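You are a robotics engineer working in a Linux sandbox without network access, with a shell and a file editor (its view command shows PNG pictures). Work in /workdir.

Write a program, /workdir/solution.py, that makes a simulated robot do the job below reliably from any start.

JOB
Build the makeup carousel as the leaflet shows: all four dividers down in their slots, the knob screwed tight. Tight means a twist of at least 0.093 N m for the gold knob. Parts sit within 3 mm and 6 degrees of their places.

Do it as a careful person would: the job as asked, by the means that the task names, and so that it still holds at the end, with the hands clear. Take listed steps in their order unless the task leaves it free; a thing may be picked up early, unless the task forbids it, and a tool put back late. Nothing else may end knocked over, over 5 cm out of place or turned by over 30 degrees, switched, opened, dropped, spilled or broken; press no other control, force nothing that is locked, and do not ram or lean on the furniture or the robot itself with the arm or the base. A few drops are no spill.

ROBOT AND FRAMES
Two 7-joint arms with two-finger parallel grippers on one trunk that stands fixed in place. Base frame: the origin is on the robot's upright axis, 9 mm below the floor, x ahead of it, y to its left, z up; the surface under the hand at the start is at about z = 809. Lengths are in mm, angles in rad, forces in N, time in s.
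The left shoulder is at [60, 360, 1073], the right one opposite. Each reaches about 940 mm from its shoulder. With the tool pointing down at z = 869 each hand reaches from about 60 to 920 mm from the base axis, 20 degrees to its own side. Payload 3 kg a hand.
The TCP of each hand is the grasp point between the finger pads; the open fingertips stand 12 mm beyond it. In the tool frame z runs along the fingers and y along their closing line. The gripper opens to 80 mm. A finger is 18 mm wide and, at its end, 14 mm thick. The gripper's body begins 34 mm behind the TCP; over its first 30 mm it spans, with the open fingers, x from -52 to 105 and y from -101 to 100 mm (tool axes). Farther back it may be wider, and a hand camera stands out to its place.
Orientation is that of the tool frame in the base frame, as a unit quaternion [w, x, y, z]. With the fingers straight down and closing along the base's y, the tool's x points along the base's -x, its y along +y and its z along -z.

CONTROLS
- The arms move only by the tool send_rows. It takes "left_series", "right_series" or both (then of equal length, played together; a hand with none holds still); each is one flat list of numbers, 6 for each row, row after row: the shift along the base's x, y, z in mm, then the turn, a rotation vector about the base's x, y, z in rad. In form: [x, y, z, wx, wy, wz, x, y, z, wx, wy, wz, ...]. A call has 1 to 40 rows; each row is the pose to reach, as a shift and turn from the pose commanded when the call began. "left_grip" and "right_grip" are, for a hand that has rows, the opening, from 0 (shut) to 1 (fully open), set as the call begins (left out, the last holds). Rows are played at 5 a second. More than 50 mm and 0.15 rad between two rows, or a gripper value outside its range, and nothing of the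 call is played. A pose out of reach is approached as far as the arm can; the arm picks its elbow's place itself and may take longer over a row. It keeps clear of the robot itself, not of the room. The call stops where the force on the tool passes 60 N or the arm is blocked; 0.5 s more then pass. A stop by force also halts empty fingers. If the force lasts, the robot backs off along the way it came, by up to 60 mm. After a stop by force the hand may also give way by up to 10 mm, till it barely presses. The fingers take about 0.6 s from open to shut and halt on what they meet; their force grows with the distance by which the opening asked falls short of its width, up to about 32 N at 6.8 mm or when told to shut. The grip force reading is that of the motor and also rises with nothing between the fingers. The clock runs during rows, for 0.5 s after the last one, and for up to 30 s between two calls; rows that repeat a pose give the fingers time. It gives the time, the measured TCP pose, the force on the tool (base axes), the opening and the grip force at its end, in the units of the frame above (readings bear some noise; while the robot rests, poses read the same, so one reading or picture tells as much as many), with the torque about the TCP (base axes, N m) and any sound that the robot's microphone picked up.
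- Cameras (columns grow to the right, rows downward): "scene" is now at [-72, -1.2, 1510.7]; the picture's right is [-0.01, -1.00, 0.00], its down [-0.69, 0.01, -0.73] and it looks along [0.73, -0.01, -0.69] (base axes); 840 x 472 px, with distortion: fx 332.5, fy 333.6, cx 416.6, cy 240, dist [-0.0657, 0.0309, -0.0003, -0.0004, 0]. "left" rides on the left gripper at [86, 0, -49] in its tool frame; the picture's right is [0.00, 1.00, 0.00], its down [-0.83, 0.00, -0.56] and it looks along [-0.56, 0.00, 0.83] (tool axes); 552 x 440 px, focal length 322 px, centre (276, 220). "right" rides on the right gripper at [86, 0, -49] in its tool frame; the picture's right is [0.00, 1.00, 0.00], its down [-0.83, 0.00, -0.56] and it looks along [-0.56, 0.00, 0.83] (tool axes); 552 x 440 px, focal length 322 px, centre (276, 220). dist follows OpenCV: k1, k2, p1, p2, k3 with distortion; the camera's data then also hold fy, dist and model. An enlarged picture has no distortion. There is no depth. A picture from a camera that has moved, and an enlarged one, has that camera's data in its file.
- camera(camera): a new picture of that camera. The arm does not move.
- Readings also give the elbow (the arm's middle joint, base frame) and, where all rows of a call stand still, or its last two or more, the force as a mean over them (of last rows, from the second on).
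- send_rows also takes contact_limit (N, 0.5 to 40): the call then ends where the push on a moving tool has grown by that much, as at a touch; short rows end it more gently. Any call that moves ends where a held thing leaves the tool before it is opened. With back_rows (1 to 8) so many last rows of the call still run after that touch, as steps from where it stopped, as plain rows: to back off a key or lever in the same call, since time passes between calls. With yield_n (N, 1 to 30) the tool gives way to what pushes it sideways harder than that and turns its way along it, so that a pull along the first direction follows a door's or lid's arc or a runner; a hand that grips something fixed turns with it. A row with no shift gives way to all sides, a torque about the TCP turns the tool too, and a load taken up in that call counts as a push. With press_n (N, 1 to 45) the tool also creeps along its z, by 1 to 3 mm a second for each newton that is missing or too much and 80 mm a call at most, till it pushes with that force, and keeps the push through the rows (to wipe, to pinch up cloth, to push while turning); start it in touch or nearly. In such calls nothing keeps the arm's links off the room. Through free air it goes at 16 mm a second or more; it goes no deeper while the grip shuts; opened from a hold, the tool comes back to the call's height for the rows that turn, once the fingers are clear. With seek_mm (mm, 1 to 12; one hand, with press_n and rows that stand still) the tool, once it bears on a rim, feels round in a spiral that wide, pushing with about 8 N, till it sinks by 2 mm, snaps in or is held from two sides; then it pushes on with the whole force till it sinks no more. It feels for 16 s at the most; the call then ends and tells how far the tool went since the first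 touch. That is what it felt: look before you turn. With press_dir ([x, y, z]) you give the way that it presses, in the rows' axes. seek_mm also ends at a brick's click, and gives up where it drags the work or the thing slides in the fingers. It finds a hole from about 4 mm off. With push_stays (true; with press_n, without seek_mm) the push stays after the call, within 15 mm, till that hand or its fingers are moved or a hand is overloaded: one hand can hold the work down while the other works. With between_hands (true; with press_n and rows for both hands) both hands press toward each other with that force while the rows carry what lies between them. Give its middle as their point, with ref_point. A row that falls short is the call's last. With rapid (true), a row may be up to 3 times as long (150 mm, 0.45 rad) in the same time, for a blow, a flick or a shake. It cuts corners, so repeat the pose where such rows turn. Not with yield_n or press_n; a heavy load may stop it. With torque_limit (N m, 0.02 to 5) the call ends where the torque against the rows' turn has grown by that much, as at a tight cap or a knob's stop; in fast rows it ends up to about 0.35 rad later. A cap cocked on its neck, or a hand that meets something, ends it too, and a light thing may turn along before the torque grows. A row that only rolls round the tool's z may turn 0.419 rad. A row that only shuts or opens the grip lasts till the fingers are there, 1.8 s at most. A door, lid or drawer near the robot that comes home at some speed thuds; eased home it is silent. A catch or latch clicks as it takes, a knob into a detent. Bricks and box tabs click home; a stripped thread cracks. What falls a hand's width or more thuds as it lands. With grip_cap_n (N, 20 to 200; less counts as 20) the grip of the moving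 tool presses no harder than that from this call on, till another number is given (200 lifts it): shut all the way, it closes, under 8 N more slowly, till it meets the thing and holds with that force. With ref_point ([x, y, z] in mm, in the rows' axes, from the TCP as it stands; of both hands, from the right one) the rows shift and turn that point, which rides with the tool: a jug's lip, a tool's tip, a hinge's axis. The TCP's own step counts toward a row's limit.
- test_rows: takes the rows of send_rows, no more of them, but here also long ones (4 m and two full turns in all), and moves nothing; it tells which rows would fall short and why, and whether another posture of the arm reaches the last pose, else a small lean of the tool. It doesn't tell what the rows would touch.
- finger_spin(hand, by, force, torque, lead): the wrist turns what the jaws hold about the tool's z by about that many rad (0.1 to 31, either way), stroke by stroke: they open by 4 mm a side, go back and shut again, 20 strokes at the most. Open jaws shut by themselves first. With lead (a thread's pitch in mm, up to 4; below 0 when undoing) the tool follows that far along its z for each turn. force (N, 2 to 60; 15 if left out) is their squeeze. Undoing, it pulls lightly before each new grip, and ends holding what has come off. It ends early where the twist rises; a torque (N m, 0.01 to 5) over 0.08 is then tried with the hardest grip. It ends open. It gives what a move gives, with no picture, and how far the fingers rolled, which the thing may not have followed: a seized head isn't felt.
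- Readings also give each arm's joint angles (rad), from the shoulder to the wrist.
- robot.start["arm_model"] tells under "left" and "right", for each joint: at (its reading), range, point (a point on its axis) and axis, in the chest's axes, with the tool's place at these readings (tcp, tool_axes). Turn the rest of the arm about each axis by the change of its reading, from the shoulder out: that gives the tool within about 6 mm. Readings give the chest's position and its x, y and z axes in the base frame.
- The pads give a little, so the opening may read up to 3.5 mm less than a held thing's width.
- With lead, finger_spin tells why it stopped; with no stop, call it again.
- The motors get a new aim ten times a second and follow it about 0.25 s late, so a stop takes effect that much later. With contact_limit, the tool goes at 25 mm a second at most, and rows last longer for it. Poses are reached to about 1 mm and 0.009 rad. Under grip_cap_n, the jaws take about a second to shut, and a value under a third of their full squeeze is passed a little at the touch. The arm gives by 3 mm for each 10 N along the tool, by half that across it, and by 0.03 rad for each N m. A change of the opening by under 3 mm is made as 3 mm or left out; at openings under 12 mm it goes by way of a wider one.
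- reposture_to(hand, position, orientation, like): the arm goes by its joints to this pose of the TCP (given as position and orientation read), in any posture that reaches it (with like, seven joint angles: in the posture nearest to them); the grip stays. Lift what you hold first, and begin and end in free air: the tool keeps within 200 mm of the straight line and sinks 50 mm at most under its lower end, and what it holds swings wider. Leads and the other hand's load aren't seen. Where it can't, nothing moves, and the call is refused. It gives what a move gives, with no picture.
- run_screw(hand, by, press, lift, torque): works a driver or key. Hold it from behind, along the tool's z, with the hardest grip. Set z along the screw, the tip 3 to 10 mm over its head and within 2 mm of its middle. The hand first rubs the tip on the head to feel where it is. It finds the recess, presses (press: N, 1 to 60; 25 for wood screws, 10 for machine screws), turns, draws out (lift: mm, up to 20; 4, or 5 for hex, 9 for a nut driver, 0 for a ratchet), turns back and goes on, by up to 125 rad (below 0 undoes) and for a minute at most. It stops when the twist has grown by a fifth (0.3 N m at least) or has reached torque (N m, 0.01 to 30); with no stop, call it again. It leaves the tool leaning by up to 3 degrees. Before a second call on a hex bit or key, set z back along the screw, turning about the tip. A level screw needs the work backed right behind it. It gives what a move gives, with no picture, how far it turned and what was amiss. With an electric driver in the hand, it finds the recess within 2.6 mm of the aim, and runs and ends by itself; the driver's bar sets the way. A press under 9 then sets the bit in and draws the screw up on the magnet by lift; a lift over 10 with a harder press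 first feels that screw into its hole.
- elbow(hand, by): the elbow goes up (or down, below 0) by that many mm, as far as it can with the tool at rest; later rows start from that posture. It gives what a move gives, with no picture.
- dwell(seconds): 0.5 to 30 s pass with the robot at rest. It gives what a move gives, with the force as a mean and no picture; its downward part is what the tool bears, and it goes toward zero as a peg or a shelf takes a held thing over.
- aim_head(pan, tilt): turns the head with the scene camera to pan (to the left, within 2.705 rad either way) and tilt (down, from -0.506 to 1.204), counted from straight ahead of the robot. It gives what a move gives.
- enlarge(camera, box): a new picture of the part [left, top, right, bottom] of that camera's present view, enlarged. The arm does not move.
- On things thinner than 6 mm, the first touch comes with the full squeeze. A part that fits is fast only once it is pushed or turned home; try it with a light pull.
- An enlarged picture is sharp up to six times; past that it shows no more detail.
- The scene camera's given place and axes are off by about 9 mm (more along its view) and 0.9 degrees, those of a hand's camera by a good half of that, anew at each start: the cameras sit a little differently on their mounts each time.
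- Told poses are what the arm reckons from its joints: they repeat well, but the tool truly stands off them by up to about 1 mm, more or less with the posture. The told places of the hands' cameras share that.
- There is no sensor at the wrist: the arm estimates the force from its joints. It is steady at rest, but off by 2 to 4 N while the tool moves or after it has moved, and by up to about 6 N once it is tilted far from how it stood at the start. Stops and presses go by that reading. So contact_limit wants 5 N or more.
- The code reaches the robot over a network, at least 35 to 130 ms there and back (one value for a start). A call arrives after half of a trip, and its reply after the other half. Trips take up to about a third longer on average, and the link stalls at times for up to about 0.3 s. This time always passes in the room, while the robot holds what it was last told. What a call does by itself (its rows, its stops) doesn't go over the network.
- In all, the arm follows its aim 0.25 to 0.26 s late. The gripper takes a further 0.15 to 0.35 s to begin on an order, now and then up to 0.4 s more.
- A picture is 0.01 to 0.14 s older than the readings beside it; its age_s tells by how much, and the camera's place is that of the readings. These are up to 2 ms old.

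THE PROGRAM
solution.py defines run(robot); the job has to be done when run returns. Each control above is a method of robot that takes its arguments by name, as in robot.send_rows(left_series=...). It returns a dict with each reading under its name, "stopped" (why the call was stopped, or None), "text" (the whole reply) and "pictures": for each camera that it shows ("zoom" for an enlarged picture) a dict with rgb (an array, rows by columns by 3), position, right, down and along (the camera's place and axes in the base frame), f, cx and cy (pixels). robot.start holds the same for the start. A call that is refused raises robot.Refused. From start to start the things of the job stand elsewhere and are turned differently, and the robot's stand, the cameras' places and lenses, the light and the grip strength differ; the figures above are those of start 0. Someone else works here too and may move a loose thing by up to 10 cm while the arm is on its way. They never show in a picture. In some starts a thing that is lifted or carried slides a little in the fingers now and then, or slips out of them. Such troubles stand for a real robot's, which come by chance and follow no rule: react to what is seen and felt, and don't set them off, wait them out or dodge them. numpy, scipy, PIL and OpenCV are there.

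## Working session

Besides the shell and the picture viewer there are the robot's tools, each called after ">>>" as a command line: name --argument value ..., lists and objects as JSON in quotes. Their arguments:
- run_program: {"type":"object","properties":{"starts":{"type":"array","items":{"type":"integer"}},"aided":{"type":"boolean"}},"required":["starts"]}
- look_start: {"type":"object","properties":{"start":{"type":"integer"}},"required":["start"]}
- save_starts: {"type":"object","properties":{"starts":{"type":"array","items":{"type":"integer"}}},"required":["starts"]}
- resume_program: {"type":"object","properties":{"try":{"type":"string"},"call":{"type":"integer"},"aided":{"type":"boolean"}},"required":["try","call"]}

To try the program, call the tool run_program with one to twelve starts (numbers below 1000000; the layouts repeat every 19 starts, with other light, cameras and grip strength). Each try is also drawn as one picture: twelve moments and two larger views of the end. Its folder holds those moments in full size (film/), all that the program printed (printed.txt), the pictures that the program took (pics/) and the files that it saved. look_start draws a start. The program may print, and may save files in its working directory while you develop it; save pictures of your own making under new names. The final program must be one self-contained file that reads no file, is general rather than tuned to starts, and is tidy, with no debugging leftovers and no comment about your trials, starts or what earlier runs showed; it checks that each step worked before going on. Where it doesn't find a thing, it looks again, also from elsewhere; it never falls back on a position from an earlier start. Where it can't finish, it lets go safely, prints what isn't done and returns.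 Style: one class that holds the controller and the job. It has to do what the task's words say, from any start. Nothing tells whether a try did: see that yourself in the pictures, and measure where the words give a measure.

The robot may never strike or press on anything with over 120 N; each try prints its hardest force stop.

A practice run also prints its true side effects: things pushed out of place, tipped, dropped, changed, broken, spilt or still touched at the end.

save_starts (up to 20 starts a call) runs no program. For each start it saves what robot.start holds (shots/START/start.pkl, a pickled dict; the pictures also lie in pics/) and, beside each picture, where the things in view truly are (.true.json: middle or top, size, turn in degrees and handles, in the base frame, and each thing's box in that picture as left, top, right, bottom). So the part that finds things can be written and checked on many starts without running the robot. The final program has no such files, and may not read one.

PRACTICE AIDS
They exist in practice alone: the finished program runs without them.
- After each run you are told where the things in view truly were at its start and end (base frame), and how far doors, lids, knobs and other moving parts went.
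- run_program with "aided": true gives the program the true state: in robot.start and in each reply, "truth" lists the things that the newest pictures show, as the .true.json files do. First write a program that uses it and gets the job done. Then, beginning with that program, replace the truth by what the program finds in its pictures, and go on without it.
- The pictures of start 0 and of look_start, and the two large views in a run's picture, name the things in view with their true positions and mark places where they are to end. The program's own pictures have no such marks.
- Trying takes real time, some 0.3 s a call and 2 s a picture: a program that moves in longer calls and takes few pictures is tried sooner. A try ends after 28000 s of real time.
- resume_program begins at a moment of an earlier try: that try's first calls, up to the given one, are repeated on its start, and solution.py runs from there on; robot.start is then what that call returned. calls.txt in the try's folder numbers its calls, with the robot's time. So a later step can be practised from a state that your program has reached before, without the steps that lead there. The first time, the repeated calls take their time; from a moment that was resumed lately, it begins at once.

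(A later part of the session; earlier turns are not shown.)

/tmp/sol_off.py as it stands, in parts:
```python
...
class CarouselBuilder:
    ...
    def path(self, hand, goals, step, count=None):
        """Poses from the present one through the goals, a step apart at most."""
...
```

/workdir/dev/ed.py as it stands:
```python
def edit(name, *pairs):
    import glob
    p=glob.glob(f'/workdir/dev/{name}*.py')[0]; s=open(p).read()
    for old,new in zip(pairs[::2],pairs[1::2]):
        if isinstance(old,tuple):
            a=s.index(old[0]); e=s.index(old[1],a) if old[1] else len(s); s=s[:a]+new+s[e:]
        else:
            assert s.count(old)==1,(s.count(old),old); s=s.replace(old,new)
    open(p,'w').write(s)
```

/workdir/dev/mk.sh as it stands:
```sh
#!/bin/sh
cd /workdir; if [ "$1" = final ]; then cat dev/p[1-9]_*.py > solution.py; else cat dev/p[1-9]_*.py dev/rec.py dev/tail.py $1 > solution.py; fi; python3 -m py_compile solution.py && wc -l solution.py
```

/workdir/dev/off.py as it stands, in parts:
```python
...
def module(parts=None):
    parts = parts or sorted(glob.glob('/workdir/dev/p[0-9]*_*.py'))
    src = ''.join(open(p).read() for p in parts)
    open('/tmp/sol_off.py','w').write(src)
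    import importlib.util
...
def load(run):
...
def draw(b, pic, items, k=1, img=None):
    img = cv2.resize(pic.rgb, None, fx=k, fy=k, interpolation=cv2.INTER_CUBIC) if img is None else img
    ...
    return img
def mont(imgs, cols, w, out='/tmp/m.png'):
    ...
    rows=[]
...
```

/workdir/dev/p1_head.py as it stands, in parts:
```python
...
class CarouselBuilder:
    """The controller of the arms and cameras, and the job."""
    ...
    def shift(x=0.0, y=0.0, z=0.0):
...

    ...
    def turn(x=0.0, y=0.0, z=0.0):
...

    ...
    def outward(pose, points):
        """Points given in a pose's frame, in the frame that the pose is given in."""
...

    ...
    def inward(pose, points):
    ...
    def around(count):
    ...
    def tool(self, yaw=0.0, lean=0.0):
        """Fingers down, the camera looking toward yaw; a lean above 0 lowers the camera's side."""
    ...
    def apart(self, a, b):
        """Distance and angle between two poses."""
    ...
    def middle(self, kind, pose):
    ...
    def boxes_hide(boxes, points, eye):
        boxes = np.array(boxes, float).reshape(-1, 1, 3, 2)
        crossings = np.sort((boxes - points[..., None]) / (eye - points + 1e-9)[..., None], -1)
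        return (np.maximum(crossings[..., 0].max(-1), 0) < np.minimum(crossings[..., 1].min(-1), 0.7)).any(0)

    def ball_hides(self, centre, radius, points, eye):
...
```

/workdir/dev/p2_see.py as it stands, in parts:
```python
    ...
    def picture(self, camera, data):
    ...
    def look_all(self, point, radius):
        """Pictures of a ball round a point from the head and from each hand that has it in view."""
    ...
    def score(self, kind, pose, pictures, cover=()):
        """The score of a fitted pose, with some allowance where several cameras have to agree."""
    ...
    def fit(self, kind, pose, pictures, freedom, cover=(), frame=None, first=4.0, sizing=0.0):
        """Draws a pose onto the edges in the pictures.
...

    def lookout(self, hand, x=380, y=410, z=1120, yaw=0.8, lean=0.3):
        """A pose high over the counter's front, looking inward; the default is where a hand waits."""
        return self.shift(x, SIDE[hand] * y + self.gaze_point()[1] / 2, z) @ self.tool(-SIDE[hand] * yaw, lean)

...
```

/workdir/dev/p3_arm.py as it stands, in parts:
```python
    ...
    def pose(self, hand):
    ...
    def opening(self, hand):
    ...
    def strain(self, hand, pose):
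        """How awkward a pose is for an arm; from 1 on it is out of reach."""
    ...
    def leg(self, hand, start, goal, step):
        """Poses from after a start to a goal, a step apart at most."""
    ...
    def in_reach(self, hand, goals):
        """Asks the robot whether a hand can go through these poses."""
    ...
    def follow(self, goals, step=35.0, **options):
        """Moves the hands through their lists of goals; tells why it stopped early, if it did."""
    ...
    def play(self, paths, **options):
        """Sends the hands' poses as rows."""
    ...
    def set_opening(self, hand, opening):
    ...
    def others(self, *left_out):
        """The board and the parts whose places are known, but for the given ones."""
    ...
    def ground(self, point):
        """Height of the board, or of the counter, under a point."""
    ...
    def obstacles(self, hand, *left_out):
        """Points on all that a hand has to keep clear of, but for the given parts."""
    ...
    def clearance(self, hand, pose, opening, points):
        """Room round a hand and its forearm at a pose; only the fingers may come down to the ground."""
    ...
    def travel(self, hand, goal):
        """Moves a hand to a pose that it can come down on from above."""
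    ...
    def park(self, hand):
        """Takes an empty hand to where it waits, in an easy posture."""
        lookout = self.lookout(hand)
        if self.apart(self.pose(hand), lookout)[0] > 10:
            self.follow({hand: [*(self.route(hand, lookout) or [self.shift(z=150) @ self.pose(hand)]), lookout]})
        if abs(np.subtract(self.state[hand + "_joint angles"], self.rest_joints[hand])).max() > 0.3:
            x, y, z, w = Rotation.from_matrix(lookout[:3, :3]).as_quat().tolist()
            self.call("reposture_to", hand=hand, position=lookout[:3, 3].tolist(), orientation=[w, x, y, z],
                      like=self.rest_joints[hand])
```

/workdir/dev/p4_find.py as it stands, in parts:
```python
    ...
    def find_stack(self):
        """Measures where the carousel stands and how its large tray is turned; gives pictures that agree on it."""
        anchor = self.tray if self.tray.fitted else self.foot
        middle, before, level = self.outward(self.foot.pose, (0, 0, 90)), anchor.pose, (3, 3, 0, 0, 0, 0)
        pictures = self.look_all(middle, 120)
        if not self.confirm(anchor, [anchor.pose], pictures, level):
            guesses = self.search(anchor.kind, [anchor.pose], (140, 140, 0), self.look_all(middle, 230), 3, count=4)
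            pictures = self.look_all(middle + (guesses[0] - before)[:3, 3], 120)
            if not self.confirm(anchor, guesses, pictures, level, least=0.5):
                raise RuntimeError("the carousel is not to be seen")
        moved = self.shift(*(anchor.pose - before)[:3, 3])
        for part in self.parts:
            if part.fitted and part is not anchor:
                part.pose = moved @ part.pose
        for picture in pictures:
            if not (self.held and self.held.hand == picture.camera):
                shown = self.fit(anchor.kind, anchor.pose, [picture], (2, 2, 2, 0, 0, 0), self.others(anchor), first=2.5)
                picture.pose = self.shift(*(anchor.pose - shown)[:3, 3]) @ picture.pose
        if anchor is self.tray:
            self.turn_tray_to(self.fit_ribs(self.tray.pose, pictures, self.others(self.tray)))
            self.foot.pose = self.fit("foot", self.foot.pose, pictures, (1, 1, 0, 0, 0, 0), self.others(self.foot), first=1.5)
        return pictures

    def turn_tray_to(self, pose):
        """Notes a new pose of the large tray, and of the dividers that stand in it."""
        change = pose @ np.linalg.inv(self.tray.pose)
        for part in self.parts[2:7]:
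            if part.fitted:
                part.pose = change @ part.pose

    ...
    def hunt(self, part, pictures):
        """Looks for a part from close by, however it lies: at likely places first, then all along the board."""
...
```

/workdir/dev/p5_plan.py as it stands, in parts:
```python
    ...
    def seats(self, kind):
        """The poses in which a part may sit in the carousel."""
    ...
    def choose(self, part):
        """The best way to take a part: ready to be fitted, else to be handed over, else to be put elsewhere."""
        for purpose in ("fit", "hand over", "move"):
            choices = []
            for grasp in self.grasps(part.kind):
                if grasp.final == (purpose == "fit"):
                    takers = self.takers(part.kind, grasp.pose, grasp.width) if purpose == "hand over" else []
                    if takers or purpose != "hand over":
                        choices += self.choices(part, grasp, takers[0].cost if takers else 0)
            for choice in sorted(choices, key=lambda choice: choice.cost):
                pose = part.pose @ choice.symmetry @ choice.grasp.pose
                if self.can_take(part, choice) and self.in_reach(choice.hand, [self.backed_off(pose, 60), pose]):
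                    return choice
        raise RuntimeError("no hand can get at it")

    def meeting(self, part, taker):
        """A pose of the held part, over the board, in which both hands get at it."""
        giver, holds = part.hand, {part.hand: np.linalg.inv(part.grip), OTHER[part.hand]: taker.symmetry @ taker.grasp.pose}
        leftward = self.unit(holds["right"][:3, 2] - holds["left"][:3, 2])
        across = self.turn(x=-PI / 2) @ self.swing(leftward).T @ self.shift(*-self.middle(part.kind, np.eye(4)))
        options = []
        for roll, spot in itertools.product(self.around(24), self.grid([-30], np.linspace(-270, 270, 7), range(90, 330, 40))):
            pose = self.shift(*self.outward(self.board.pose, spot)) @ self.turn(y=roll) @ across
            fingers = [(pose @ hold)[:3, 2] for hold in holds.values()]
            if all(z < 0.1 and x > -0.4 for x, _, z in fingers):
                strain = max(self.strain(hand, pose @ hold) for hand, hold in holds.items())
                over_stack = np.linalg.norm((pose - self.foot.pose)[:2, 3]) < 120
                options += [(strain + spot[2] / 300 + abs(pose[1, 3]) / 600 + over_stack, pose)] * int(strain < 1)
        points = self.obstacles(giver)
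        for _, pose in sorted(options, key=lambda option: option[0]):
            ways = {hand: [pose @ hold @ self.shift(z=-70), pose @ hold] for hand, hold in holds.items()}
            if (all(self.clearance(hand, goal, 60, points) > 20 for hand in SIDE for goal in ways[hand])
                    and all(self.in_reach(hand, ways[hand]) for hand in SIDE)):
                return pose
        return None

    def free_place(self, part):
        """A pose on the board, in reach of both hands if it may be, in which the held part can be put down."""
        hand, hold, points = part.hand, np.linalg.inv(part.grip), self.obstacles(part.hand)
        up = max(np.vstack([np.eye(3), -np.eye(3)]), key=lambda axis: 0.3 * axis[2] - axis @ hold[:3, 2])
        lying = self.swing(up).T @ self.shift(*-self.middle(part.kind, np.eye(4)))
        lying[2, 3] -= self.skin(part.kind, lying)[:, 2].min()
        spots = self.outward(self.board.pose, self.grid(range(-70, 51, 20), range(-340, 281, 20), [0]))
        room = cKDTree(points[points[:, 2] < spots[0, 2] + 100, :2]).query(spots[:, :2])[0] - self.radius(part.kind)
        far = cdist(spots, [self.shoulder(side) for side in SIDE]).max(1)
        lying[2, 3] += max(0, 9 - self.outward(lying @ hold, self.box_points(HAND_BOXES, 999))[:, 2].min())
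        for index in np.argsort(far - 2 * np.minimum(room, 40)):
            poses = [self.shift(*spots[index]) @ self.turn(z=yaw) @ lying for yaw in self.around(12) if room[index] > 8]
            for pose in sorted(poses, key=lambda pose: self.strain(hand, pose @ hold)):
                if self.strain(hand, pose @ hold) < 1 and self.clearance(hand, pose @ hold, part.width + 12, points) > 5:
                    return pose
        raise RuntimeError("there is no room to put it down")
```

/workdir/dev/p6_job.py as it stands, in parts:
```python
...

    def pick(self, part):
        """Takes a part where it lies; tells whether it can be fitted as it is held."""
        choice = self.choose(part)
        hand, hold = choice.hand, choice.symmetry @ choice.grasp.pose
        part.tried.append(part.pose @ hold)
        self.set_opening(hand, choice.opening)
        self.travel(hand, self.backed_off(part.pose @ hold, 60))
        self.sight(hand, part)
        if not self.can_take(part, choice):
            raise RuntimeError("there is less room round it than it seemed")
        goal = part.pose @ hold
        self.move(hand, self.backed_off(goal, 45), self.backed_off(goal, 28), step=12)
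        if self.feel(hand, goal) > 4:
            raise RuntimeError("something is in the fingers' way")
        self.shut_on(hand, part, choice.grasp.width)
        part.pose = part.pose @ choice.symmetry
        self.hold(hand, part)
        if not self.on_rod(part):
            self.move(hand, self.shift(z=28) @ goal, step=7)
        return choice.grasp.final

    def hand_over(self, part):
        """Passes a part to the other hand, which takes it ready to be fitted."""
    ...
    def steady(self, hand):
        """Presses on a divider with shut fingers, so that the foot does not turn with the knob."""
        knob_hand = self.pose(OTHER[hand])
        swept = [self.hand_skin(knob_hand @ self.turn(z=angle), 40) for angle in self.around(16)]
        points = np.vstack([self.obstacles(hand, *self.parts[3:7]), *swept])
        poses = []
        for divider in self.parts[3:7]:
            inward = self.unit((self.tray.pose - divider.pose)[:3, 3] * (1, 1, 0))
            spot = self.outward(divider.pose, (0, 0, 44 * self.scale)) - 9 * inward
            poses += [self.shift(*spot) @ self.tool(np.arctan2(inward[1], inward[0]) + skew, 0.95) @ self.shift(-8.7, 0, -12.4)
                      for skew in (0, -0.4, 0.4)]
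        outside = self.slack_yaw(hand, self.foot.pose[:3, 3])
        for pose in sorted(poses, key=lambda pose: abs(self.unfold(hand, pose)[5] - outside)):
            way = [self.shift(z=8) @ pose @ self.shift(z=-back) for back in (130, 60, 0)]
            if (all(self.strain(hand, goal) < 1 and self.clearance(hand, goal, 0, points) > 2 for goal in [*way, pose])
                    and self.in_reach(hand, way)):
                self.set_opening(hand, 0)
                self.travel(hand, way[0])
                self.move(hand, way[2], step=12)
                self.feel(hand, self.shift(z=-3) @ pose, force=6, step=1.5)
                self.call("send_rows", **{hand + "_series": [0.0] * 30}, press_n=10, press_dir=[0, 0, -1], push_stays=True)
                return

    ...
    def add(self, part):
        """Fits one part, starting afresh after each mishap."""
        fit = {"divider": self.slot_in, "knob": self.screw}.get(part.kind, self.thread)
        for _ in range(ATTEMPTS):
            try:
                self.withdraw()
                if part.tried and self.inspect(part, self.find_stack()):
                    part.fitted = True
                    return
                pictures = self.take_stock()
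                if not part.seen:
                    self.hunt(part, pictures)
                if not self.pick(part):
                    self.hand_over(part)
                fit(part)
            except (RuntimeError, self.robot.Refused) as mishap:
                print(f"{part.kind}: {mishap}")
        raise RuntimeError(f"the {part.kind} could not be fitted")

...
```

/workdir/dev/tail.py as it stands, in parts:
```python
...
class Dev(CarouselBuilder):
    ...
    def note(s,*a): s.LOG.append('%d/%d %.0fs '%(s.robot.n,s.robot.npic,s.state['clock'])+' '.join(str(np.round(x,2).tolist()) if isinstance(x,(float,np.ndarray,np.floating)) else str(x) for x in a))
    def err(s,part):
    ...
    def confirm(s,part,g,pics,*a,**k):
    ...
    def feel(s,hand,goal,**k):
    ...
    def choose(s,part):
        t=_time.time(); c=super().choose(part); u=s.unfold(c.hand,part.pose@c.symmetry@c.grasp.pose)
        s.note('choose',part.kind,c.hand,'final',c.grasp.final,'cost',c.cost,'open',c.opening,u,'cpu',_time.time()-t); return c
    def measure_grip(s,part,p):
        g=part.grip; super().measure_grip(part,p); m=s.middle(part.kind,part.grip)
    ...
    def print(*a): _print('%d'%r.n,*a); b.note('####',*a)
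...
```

View /workdir/runs/015_start1/film.png

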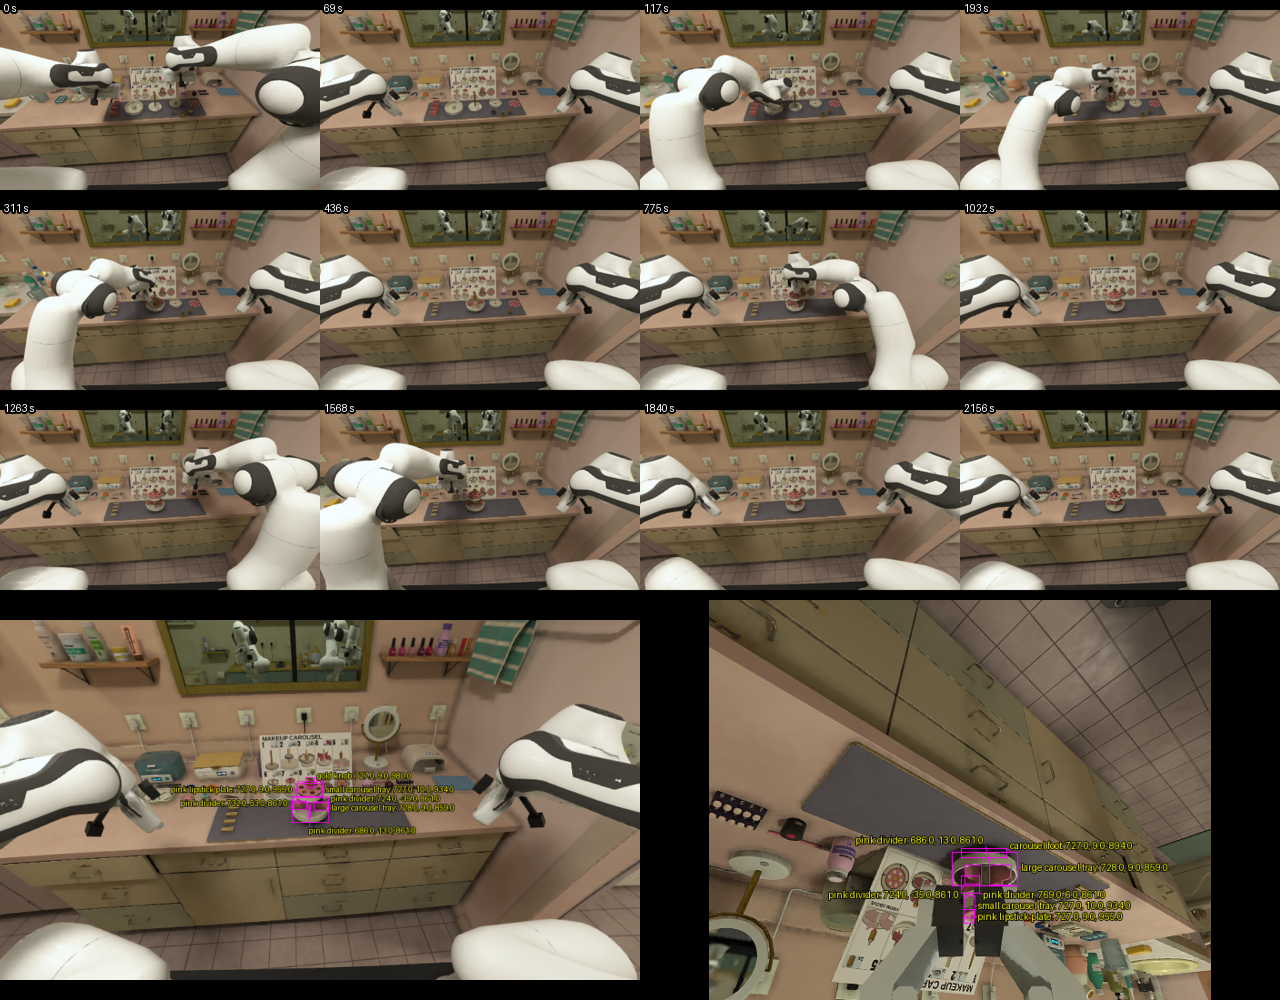

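```bash
cd /workdir; grep -n "False\|####\|choose" runs/015_start0/log.txt | cut -c1-140 | head -30; cat >> dev/off.py <<'E'
class Stub:
    Refused=type('Refused',(Exception,),{})
    def __init__(s,start): s.start=start
    def test_rows(s,**k): return {'text':'every row is in reach'}
def at(run, call, m=None):
    """builder as of the last snapshot before call, robot state at call, and {call: picture}"""
    m=m or module(); log=load(run); st=pickle.load(open(f'/workdir/runs/{run}/states.pkl','rb'))
    b=m.CarouselBuilder(Stub(log[0][2])); vars(b).update(pickle.loads(st[max([k for k in st if k<=call] or [min(st)])])); P={}
    for i,(name,kw,r) in enumerate(log[:call+1]):
        if r.get('truth'): b.truth=r['truth']
        if name in ('camera','enlarge'): P[i]=b.picture(kw['camera'],list(r['pictures'].values())[0])
        elif name!='test_rows' and i: b.state.update(r)
    return m,b,P
E
cd dev; python - <<'E'
from off import *
m,b,P=at('015_start1',375); k=b.parts[-1]; seat=b.seats('knob')[0]; ims=[]
for i in (373,374,375):
    print(i,P[i].camera,b.score('knob',b.fit('knob',seat,[P[i]],(2,2,2,0,0,0),b.others(k)),[P[i]],b.others(k)))
    ims.append(draw(b,P[i],[('knob',seat,(0,255,0),b.others(k))]))
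m,b,P=at('015_start0',240,m)
ims+= [draw(b,P[i],[('foot',b.foot.pose)]) for i in sorted(P) if 84<=i<=86]
ims+=[draw(b,P[max(P)],[('divider',b.parts[6].pose)])]
print(b.parts[6].pose.round(2), b.inward(b.board.pose,b.middle('divider',b.parts[6].pose)))
mont(ims,3,600)
E
```

```text
5:33/19 49s choose bearing right final True cost 0.02 open 62.8 [529.49, -164.22, 831.94, -0.69, -0.19, 1.85] cpu 12.65
15:60/29 107s choose large tray left final True cost 0.04 open 43.15 [619.38, 159.92, 870.58, 0.52, -0.5, -2.34] cpu 1.39
22:83/36 155s   confirm find_stack foot False 0.5 3 
23:89/42 155s   confirm find_stack foot False 0.5 3 
24:89/42 155s #### large tray: the carousel is not to be seen
25:92/45 155s   confirm find_stack foot False 0.5 3 
26:98/51 155s   confirm find_stack foot False 0.5 3 
27:98/51 155s #### large tray: the carousel is not to be seen
28:101/54 155s   confirm find_stack foot False 0.5 3 
29:107/60 155s   confirm find_stack foot False 0.5 3 
30:107/60 155s #### large tray: the carousel is not to be seen
31:110/63 155s   confirm find_stack foot False 0.5 3 
35:120/72 155s choose divider left final True cost 0.01 open 18.6 [552.29, 335.0, 857.65, -0.3, -0.0, -1.56] cpu 0.91
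48:154/82 222s choose divider left final True cost 0.01 open 18.6 [598.96, 335.64, 857.65, -0.3, -0.0, -1.56] cpu 1.09
61:186/92 283s choose divider left final True cost 0.01 open 18.6 [645.63, 336.28, 857.65, -0.3, -0.0, -1.56] cpu 1.04
74:221/102 343s choose divider left final True cost 0.02 open 18.6 [692.3, 336.92, 857.65, -0.3, -0.0, -1.56] cpu 1.06
77:231/103 365s #### divider: it slipped out of the fingers
79:237/106 372s   confirm inspect divider False 0.14 3 
80:237/106 372s inspect divider False [-135.13, 68.72, 107.09]
81:240/109 372s #### divider: no hand can get at it
83:243/112 372s   confirm inspect divider False 0.13 3 
84:243/112 372s inspect divider False [-210.53, 115.96, -25.06]
85:246/115 372s #### divider: no hand can get at it
87:249/118 372s   confirm inspect divider False 0.13 3 
88:249/118 372s inspect divider False [-210.57, 115.92, -25.06]
89:252/121 372s #### divider: no hand can get at it
91:255/124 372s   confirm inspect divider False 0.13 3 
92:255/124 372s inspect divider False [-210.6, 115.91, -25.06]
93:258/127 372s #### divider: no hand can get at it
95:261/130 372s   confirm inspect divider False 0.14 3 
373 scene 0.826252916124132
374 left 0.06995155150631824
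375 right 0.7365263054169804
[[-7.2000e-01 -0.0000e+00 -7.0000e-01  6.8211e+02]
 [-7.0000e-01  0.0000e+00  7.2000e-01  2.5511e+02]
 [ 0.0000e+00  1.0000e+00 -0.0000e+00  8.1768e+02]
 [ 0.0000e+00  0.0000e+00  0.0000e+00  1.0000e+00]] [ 55.04526823 289.42974973   1.30352082]
```

View /tmp/m.png

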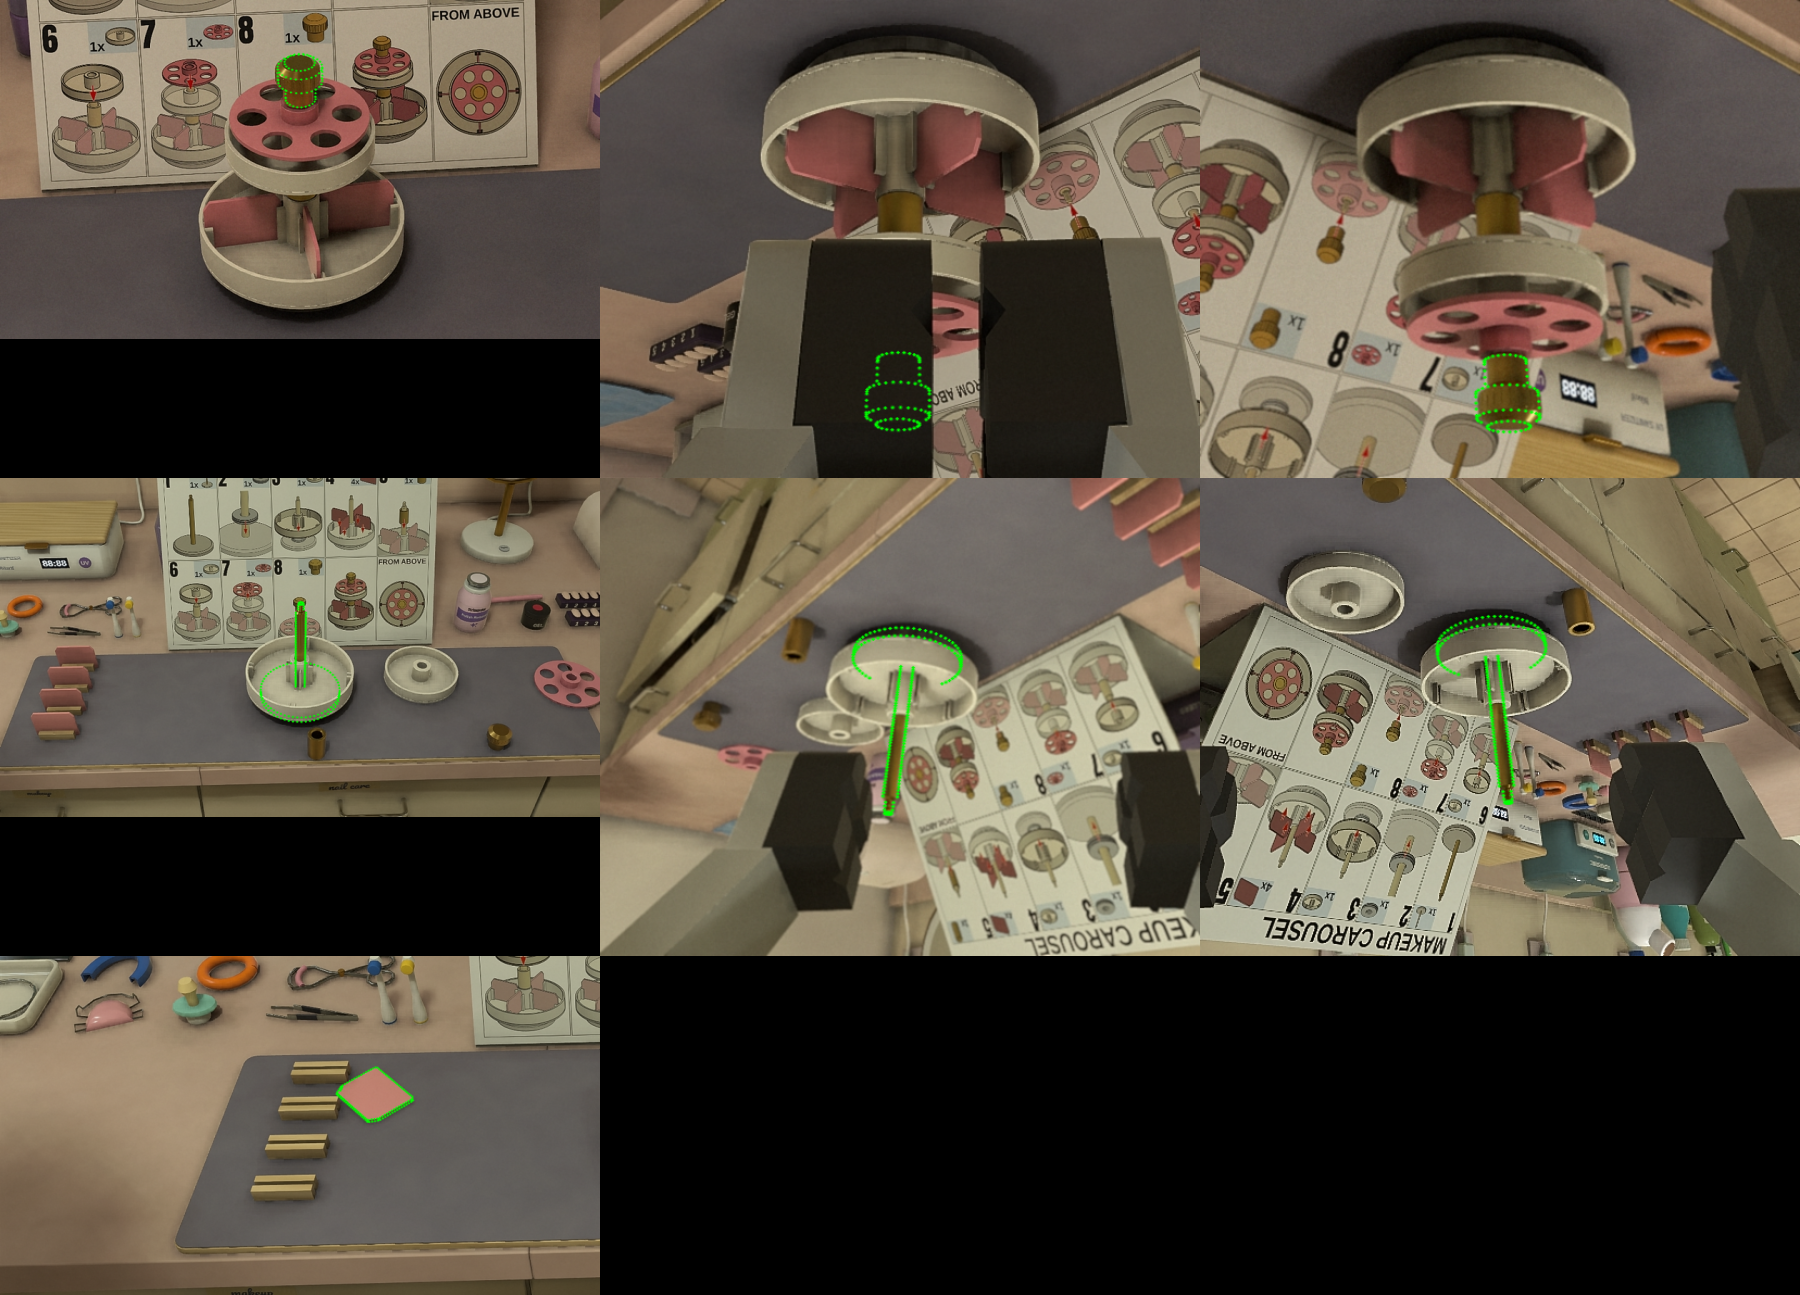

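```bash
cd /workdir/dev; python - <<'E'
from ed import edit
edit('p1','''        return (np.maximum(crossings[..., 0].max(-1), 0) < np.minimum(crossings[..., 1].min(-1), 0.7)).any(0)
''','''        housing = 1 - 45 / np.linalg.norm(eye - points, axis=1)
        return (np.maximum(crossings[..., 0].max(-1), 0) < np.minimum(crossings[..., 1].min(-1), housing)).any(0)
''')
edit('p2','x=380, y=410, z=1120, yaw=0.8, lean=0.3','x=410, y=385, z=1135, yaw=0.9, lean=0.5')
edit('p3','''        if abs(np.subtract(self.state[hand + "_joint angles"]''','''        if self.opening(hand) < 70:
            self.set_opening(hand, 80)
        if abs(np.subtract(self.state[hand + "_joint angles"]''')
edit('p4',('''        anchor = self.tray if self.tray.fitted else self.foot''','''        if not self.confirm(anchor, [anchor.pose]'''),
'''        middle, level, anchor = self.outward(self.foot.pose, (0, 0, 90)), (3, 3, 0, 0, 0, 0), self.tray
        pictures, before = self.look_all(middle, 120), anchor.pose if anchor.fitted else self.seats(anchor.kind)[0]
        if not (anchor.fitted or anchor.tried and not anchor.hand and self.confirm(anchor, [before], pictures, level)):
            anchor, before = self.foot, self.foot.pose
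''','''        for part in self.parts[2:7]:
            if part.fitted:
''','''        for part in self.parts[2:7]:
            if part.fitted or part is self.tray:
''')
edit('p5','''        """The best way to take a part: ready to be fitted, else to be handed over, else to be put elsewhere."""
''','''        """The best way, if any, to take a part: ready to be fitted, else to be handed over, else to be put elsewhere."""
''','''        raise RuntimeError("no hand can get at it")
''','''        return None

    def fingertips(self, spot, yaw, lean):
        """The tool pose with the lowest edge of the shut fingers on a spot."""
        return self.shift(*spot) @ self.tool(yaw, lean) @ self.shift(-8.7 * np.sign(lean), 0, -12.4)

    def slides(self, part, points):
        """The ways that a part can slide along the ground, those that end with the most room round it first."""
        skin, middle = self.skin(part.kind, part.pose)[::3], self.middle(part.kind, part.pose)
        standing = points[points[:, 2] > skin[:, 2].min()]
        solid, plan = cKDTree(standing), cKDTree(standing[:, :2])
        least = min(solid.query(skin)[0].min() - 0.7, 2.5)

        def cramped(way):
            x, y, _ = self.inward(self.board.pose, middle + way)
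            return max(0, abs(x + 15) - 45) + max(0, abs(y) - 330) - min(plan.query((skin + way)[:, :2])[0].min(), 50)

        ways = [length * self.turn(z=angle)[:3, 0] for length in (35, 65) for angle in self.around(24)]
        ways = [way for way in ways if all(solid.query(skin + way * n / 8)[0].min() > least for n in range(1, 9))]
        return sorted(ways, key=cramped)
''')
edit('p6','''    def pick(self, part):
        """Takes a part where it lies; tells whether it can be fitted as it is held."""
        choice = self.choose(part)
''','''    def drag(self, part):
        """Pins a part that cannot be grasped under the fingertips, and slides it toward open ground."""
        skin, middle = self.skin(part.kind, part.pose), self.middle(part.kind, part.pose)
        columns = cKDTree(skin[:, :2]).query_ball_point(skin[::1 + len(skin) // 30, :2], 9)
        spots = [np.r_[skin[near, :2].mean(0), skin[near, 2].max()] for near in columns]
        pins = [(hand, self.fingertips(spot, yaw, lean), np.linalg.norm(spot - middle) / 30 + abs(lean) / 2)
                for hand in SIDE for spot in spots for yaw in self.around(12) for lean in (0, 0.4, -0.4, 0.8, -0.8)]
        pins = sorted(pins, key=lambda pin: pin[2] + self.strain(*pin[:2]))
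        points = {hand: self.obstacles(hand, part) for hand in SIDE}
        for way in self.slides(part, points["left"])[:6]:
            for hand, pose, _ in pins:
                goals = [self.shift(z=90) @ pose, self.shift(z=20) @ pose, pose, self.shift(*way / 2) @ pose,
                         self.shift(*way) @ pose]
                if (all(self.strain(hand, goal) < 1 and self.clearance(hand, goal, 0, points[hand]) > 3 for goal in goals)
                        and self.in_reach(hand, goals)):
                    self.set_opening(hand, 0)
                    self.travel(hand, goals[1])
                    self.feel(hand, self.shift(z=-4) @ pose, force=6, step=2.5)
                    self.follow({hand: [self.shift(*way) @ self.pose(hand)]}, 5, press_n=8, press_dir=[0, 0, -1])
                    part.pose = self.shift(*way) @ part.pose
                    return
        raise RuntimeError("no hand can get at it")

    def pick(self, part, choice):
        """Takes a part where it lies."""
''','''        return choice.grasp.final
''','','''[self.shift(*spot) @ self.tool(np.arctan2(inward[1], inward[0]) + skew, 0.95) @ self.shift(-8.7, 0, -12.4)
                      for skew in (0, -0.4, 0.4)]''','''[self.fingertips(spot, np.arctan2(inward[1], inward[0]) + skew, 0.95) for skew in (0, -0.4, 0.4)]''',
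'''                if not self.pick(part):
                    self.hand_over(part)
''','''                choice = self.choose(part)
                if choice is None:
                    self.drag(part)
                    continue
                self.pick(part, choice)
                if not choice.grasp.final:
                    self.hand_over(part)
''')
edit('tail','''c=super().choose(part); u=''','''c=super().choose(part)
        if c is None: s.note('choose NONE',part.kind,s.inward(s.board.pose,s.middle(part.kind,part.pose)),part.pose[2,:3],s.err(part)); return
        u=''')
E
cat > fault.py <<'E'


# dev only: practise the recoveries by letting parts fall on the way
import random as _random
class Faulty(Dev):
    def move(s,hand,*goals,step=35.0):
        p=s.held
        if not hasattr(s,'rng'): s.rng=_random.Random(int(s.robot.start['left_position'][0]*10)+SEED); s.dropped=[]
        if p and p.hand==hand and p.kind in KINDS and step>30 and not any(p is q for q in s.dropped) and s.apart(s.pose(hand),goals[-1])[0]>40 and s.rng.random()<CHANCE:
            s.dropped.append(p); path=[q for a,b in zip([s.pose(hand),*goals],goals) for q in s.leg(hand,a,b,25)]
            k=s.rng.randrange(len(path)); s.play({hand:path[:k+1]}); s.note('DROP',p.kind,s.inward(s.board.pose,p.pose[:3,3])); s.set_opening(hand,p.width+10)
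            s.held=p.hand=None; p.seen=False; raise RuntimeError('let fall for practice')
        super().move(hand,*goals,step=step)
    def add(s,part):
        if part.kind==UNTIL: raise RuntimeError('practice ends')
        super().add(part)
Dev=Faulty
E
cat > lg.sh <<'E'
#!/bin/bash
# short view of a log
grep "False\|####\|DROP\|NONE\|final False\|STOP\|hunt.*True" /workdir/runs/$1/log.txt | grep -v "inspect\|take_stock" | cut -c1-${2:-150}
E
chmod +x lg.sh; ./mk.sh
```

```text
1570 solution.py
```

>>> run_program --starts '[0,2,3,4]' --aided true

```text
start 0: the program ran to its end; ended at 895 s after 374 calls; force stops 0; side effects: none; picture: runs/016_start0/film.png
truly, at the start (base frame, mm): carousel foot middle [630.0, -17.0, 899.0], turned -89.0 degrees; steel bearing middle [530.0, -166.0, 821.0], turned -55.0 degrees; large carousel tray middle [620.0, 162.0, 841.0], turned -77.0 degrees; gold spacer middle [514.0, -38.0, 836.0], turned 27.0 degrees; small carousel tray middle [661.0, -201.0, 830.0], turned -89.0 degrees; pink lipstick plate middle [645.0, -422.0, 824.0], turned 173.0 degrees; pink divider middle [552.0, 321.0, 839.0], turned -89.0 degrees; pink divider middle [599.0, 322.0, 839.0], turned -89.0 degrees; pink divider middle [645.0, 322.0, 839.0], turned -89.0 degrees; pink divider middle [692.0, 323.0, 839.0], turned -89.0 degrees; gold knob middle [526.0, -285.0, 832.0], turned -45.0 degrees; dabber dish middle [802.0, -305.0, 899.0], slid to -0.0 (shut 0.0, open 4.0); carousel work board middle [615.0, -17.0, 818.0], turned -89.0 degrees; polish remover dabber middle [802.0, -305.0, 850.0], turned -89.0 degrees; spare toothbrush head middle [781.0, 280.0, 847.0], turned -89.0 degrees; spare toothbrush head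 middle [781.0, 250.0, 847.0], turned -89.0 degrees
truly, at the end (base frame, mm): carousel foot middle [632.0, -20.0, 899.0], turned -89.0 degrees; large carousel tray middle [632.0, -20.0, 863.0], turned -168.0 degrees; gold spacer middle [632.0, -20.0, 907.0], turned 26.0 degrees; small carousel tray middle [631.0, -20.0, 940.0], turned -91.0 degrees; pink lipstick plate middle [631.0, -20.0, 961.0], turned 172.0 degrees; pink divider middle [675.0, -10.0, 865.0], turned -168.0 degrees; pink divider middle [642.0, -63.0, 865.0], turned 103.0 degrees; pink divider middle [590.0, -30.0, 865.0], turned 13.0 degrees; pink divider middle [623.0, 21.0, 865.0], turned -78.0 degrees; gold knob middle [632.0, -20.0, 986.0], turned -58.0 degrees
truly, parts that move: dabber dish slides from 0 (shut) to 4 (open) mm: -0 at the start, -0 to -0 on the way, -0 at the end; nail care drawer slides from 0 (shut) to 425 (open) mm: 0 at the start, 0 to 0 on the way, 0 at the end; makeup drawer slides from 0 (shut) to 425 (open) mm: 0 at the start, 0 to 0 on the way, 0 at the end
374 The carousel is built and its knob is tight.
cpu 149 pics 133

start 2: the program ran to its end; ended at 865 s after 367 calls; force stops 0; side effects: none; picture: runs/016_start2/film.png
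truly, at the start (base frame, mm): carousel foot middle [662.0, 2.0, 894.0], turned -87.0 degrees; steel bearing middle [603.0, -126.0, 813.0], turned -87.0 degrees; large carousel tray middle [630.0, 197.0, 834.0], turned -34.0 degrees; gold spacer middle [573.0, -190.0, 829.0], turned -19.0 degrees; small carousel tray middle [704.0, -215.0, 823.0], turned 7.0 degrees; pink lipstick plate middle [740.0, -344.0, 817.0], turned -174.0 degrees; pink divider middle [570.0, 346.0, 832.0], turned -87.0 degrees; pink divider middle [618.0, 349.0, 832.0], turned -87.0 degrees; pink divider middle [665.0, 351.0, 832.0], turned -87.0 degrees; pink divider middle [713.0, 353.0, 832.0], turned -87.0 degrees; gold knob middle [561.0, -279.0, 825.0], turned 132.0 degrees; carousel work board middle [646.0, 1.0, 811.0], turned -87.0 degrees; dabber dish middle [836.0, -275.0, 891.0], slid to -0.0 (shut 0.0, open 4.0); polish remover dabber middle [836.0, -275.0, 842.0], turned -87.0 degrees; carousel leaflet middle [868.0, 12.0, 943.0], turned -87.0 degrees; nail polish bottle middle [550.0, -171.0, 669.0], turned -87.0 degrees
truly, at the end (base frame, mm): carousel foot middle [663.0, 2.0, 894.0], turned -95.0 degrees; large carousel tray middle [663.0, 1.0, 857.0], turned -79.0 degrees; gold spacer middle [662.0, 1.0, 902.0], turned 14.0 degrees; small carousel tray middle [663.0, 1.0, 935.0], turned 2.0 degrees; pink lipstick plate middle [663.0, 1.0, 957.0], turned -174.0 degrees; pink divider middle [708.0, 10.0, 859.0], turned -169.0 degrees; pink divider middle [671.0, -42.0, 859.0], turned 101.0 degrees; pink divider middle [619.0, -7.0, 859.0], turned 11.0 degrees; pink divider middle [655.0, 45.0, 859.0], turned -79.0 degrees; gold knob middle [663.0, 2.0, 983.0],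 turned -47.0 degrees
truly, parts that move: dabber dish slides from 0 (shut) to 4 (open) mm: -0 at the start, -0 to -0 on the way, -0 at the end; nail care drawer slides from 0 (shut) to 425 (open) mm: 59.3 at the start, 59.3 to 59.3 on the way, 59.3 at the end; makeup drawer slides from 0 (shut) to 425 (open) mm: 0 at the start, 0 to 0 on the way, 0 at the end
48    !! 48 ['heard: thud']
367 The carousel is built and its knob is tight.
cpu 163 pics 133

start 3: the program ran to its end; ended at 917 s after 512 calls; force stops 0; side effects: none; picture: runs/016_start3/film.png
truly, at the start (base frame, mm): carousel foot middle [589.0, 3.0, 881.0], turned 152.0 degrees; steel bearing middle [533.0, -139.0, 803.0], turned -144.0 degrees; large carousel tray middle [559.0, 203.0, 823.0], turned -179.0 degrees; gold spacer middle [569.0, -218.0, 818.0], turned 78.0 degrees; small carousel tray middle [648.0, -158.0, 812.0], turned -86.0 degrees; pink lipstick plate middle [654.0, -380.0, 806.0], turned -175.0 degrees; pink divider middle [512.0, 356.0, 821.0], turned -86.0 degrees; pink divider middle [559.0, 359.0, 821.0], turned -86.0 degrees; pink divider middle [605.0, 362.0, 821.0], turned -86.0 degrees; pink divider middle [651.0, 365.0, 821.0], turned -86.0 degrees; gold knob middle [558.0, -335.0, 814.0], turned -49.0 degrees; dabber dish middle [795.0, -233.0, 881.0], slid to -0.0 (shut 0.0, open 4.0); spare toothbrush head middle [743.0, 319.0, 829.0], turned -86.0 degrees; spare toothbrush head middle [741.0, 349.0, 829.0], turned -86.0 degrees; polish remover dabber middle [795.0, -233.0, 832.0], turned -86.0 degrees; tweezers middle [744.0, 414.0, 794.0], turned -6.0 degrees
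truly, at the end (base frame, mm): carousel foot middle [587.0, 1.0, 881.0], turned 140.0 degrees; large carousel tray middle [587.0, 2.0, 845.0], turned 95.0 degrees; gold spacer middle [587.0, 1.0, 889.0], turned 87.0 degrees; small carousel tray middle [587.0, 1.0, 922.0], turned -97.0 degrees; pink lipstick plate middle [587.0, 1.0, 943.0], turned 175.0 degrees; pink divider middle [629.0, 6.0, 847.0], turned -175.0 degrees; pink divider middle [583.0, 46.0, 847.0], turned -85.0 degrees; pink divider middle [544.0, -2.0, 847.0], turned 5.0 degrees; pink divider middle [591.0, -41.0, 847.0], turned 95.0 degrees; gold knob middle [587.0, 1.0, 968.0], turned 71.0 degrees
truly, parts that move: dabber dish slides from 0 (shut) to 4 (open) mm: -0 at the start, -0 to -0 on the way, -0 at the end; nail care drawer slides from 0 (shut) to 425 (open) mm: 31.2 at the start, 31.2 to 31.2 on the way, 31.2 at the end; makeup drawer slides from 0 (shut) to 425 (open) mm: 0 at the start, 0 to 0 on the way, 0 at the end
194 divider: the left hand cannot fit it as it is held
214 divider: the fingers did not close on it
228 divider: there is less room round it than it seemed
512 The carousel is built and its knob is tight.
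cpu 182 pics 153

start 4: the program ran to its end; ended at 1157 s after 904 calls; force stops 0; side effects: none; picture: runs/016_start4/film.png
truly, at the start (base frame, mm): carousel foot middle [628.0, -64.0, 882.0], turned -95.0 degrees; steel bearing middle [513.0, -162.0, 805.0], turned 36.0 degrees; large carousel tray middle [637.0, 114.0, 824.0], turned -83.0 degrees; gold spacer middle [522.0, -461.0, 820.0], turned -144.0 degrees; small carousel tray middle [640.0, -248.0, 814.0], turned -95.0 degrees; pink lipstick plate middle [641.0, -434.0, 808.0], turned -113.0 degrees; pink divider middle [587.0, 278.0, 822.0], turned -95.0 degrees; pink divider middle [633.0, 274.0, 822.0], turned -95.0 degrees; pink divider middle [679.0, 270.0, 822.0], turned -95.0 degrees; pink divider middle [725.0, 266.0, 822.0], turned -95.0 degrees; gold knob middle [521.0, -40.0, 816.0], turned 11.0 degrees; carousel work board middle [613.0, -62.0, 802.0], turned -95.0 degrees; dabber dish middle [765.0, -354.0, 883.0], slid to -0.0 (shut 0.0, open 4.0); spare toothbrush head middle [807.0, 229.0, 831.0], turned -95.0 degrees; spare toothbrush head middle [805.0, 200.0, 831.0], turned -95.0 degrees; carousel leaflet middle [833.0, -74.0, 922.0], turned -95.0 degrees
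truly, at the end (base frame, mm): carousel foot middle [649.0, -75.0, 882.0], turned -86.0 degrees; large carousel tray middle [649.0, -75.0, 846.0], turned -179.0 degrees; gold spacer middle [649.0, -76.0, 890.0], turned -76.0 degrees; small carousel tray middle [649.0, -75.0, 922.0], turned -82.0 degrees; pink lipstick plate middle [649.0, -75.0, 944.0], turned -100.0 degrees; pink divider middle [693.0, -74.0, 848.0], turned -179.0 degrees; pink divider middle [648.0, -30.0, 848.0], turned 91.0 degrees; pink divider middle [606.0, -76.0, 848.0], turned 1.0 degrees; pink divider middle [650.0, -117.0, 848.0], turned -89.0 degrees; gold knob middle [649.0, -75.0, 968.0], turned 23.0 degrees; dabber dish middle [765.0, -354.0, 883.0], slid to -0.0 (shut 0.0, open 4.0)
truly, parts that move: dabber dish slides from 0 (shut) to 4 (open) mm: -0 at the start, -0 to -0 on the way, -0 at the end; nail care drawer slides from 0 (shut) to 425 (open) mm: 0 at the start, 0 to 0 on the way, 0 at the end; makeup drawer slides from 0 (shut) to 425 (open) mm: 0 at the start, 0 to 0 on the way, 0 at the end
134    !! 134 ['heard: thud']
134 divider: it slipped out of the fingers
351 divider: the left hand cannot fit it as it is held
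601 divider: the left hand cannot fit it as it is held
829 knob: the other hand cannot take it as it is held
904 The carousel is built and its knob is tight.
cpu 228 pics 191
```

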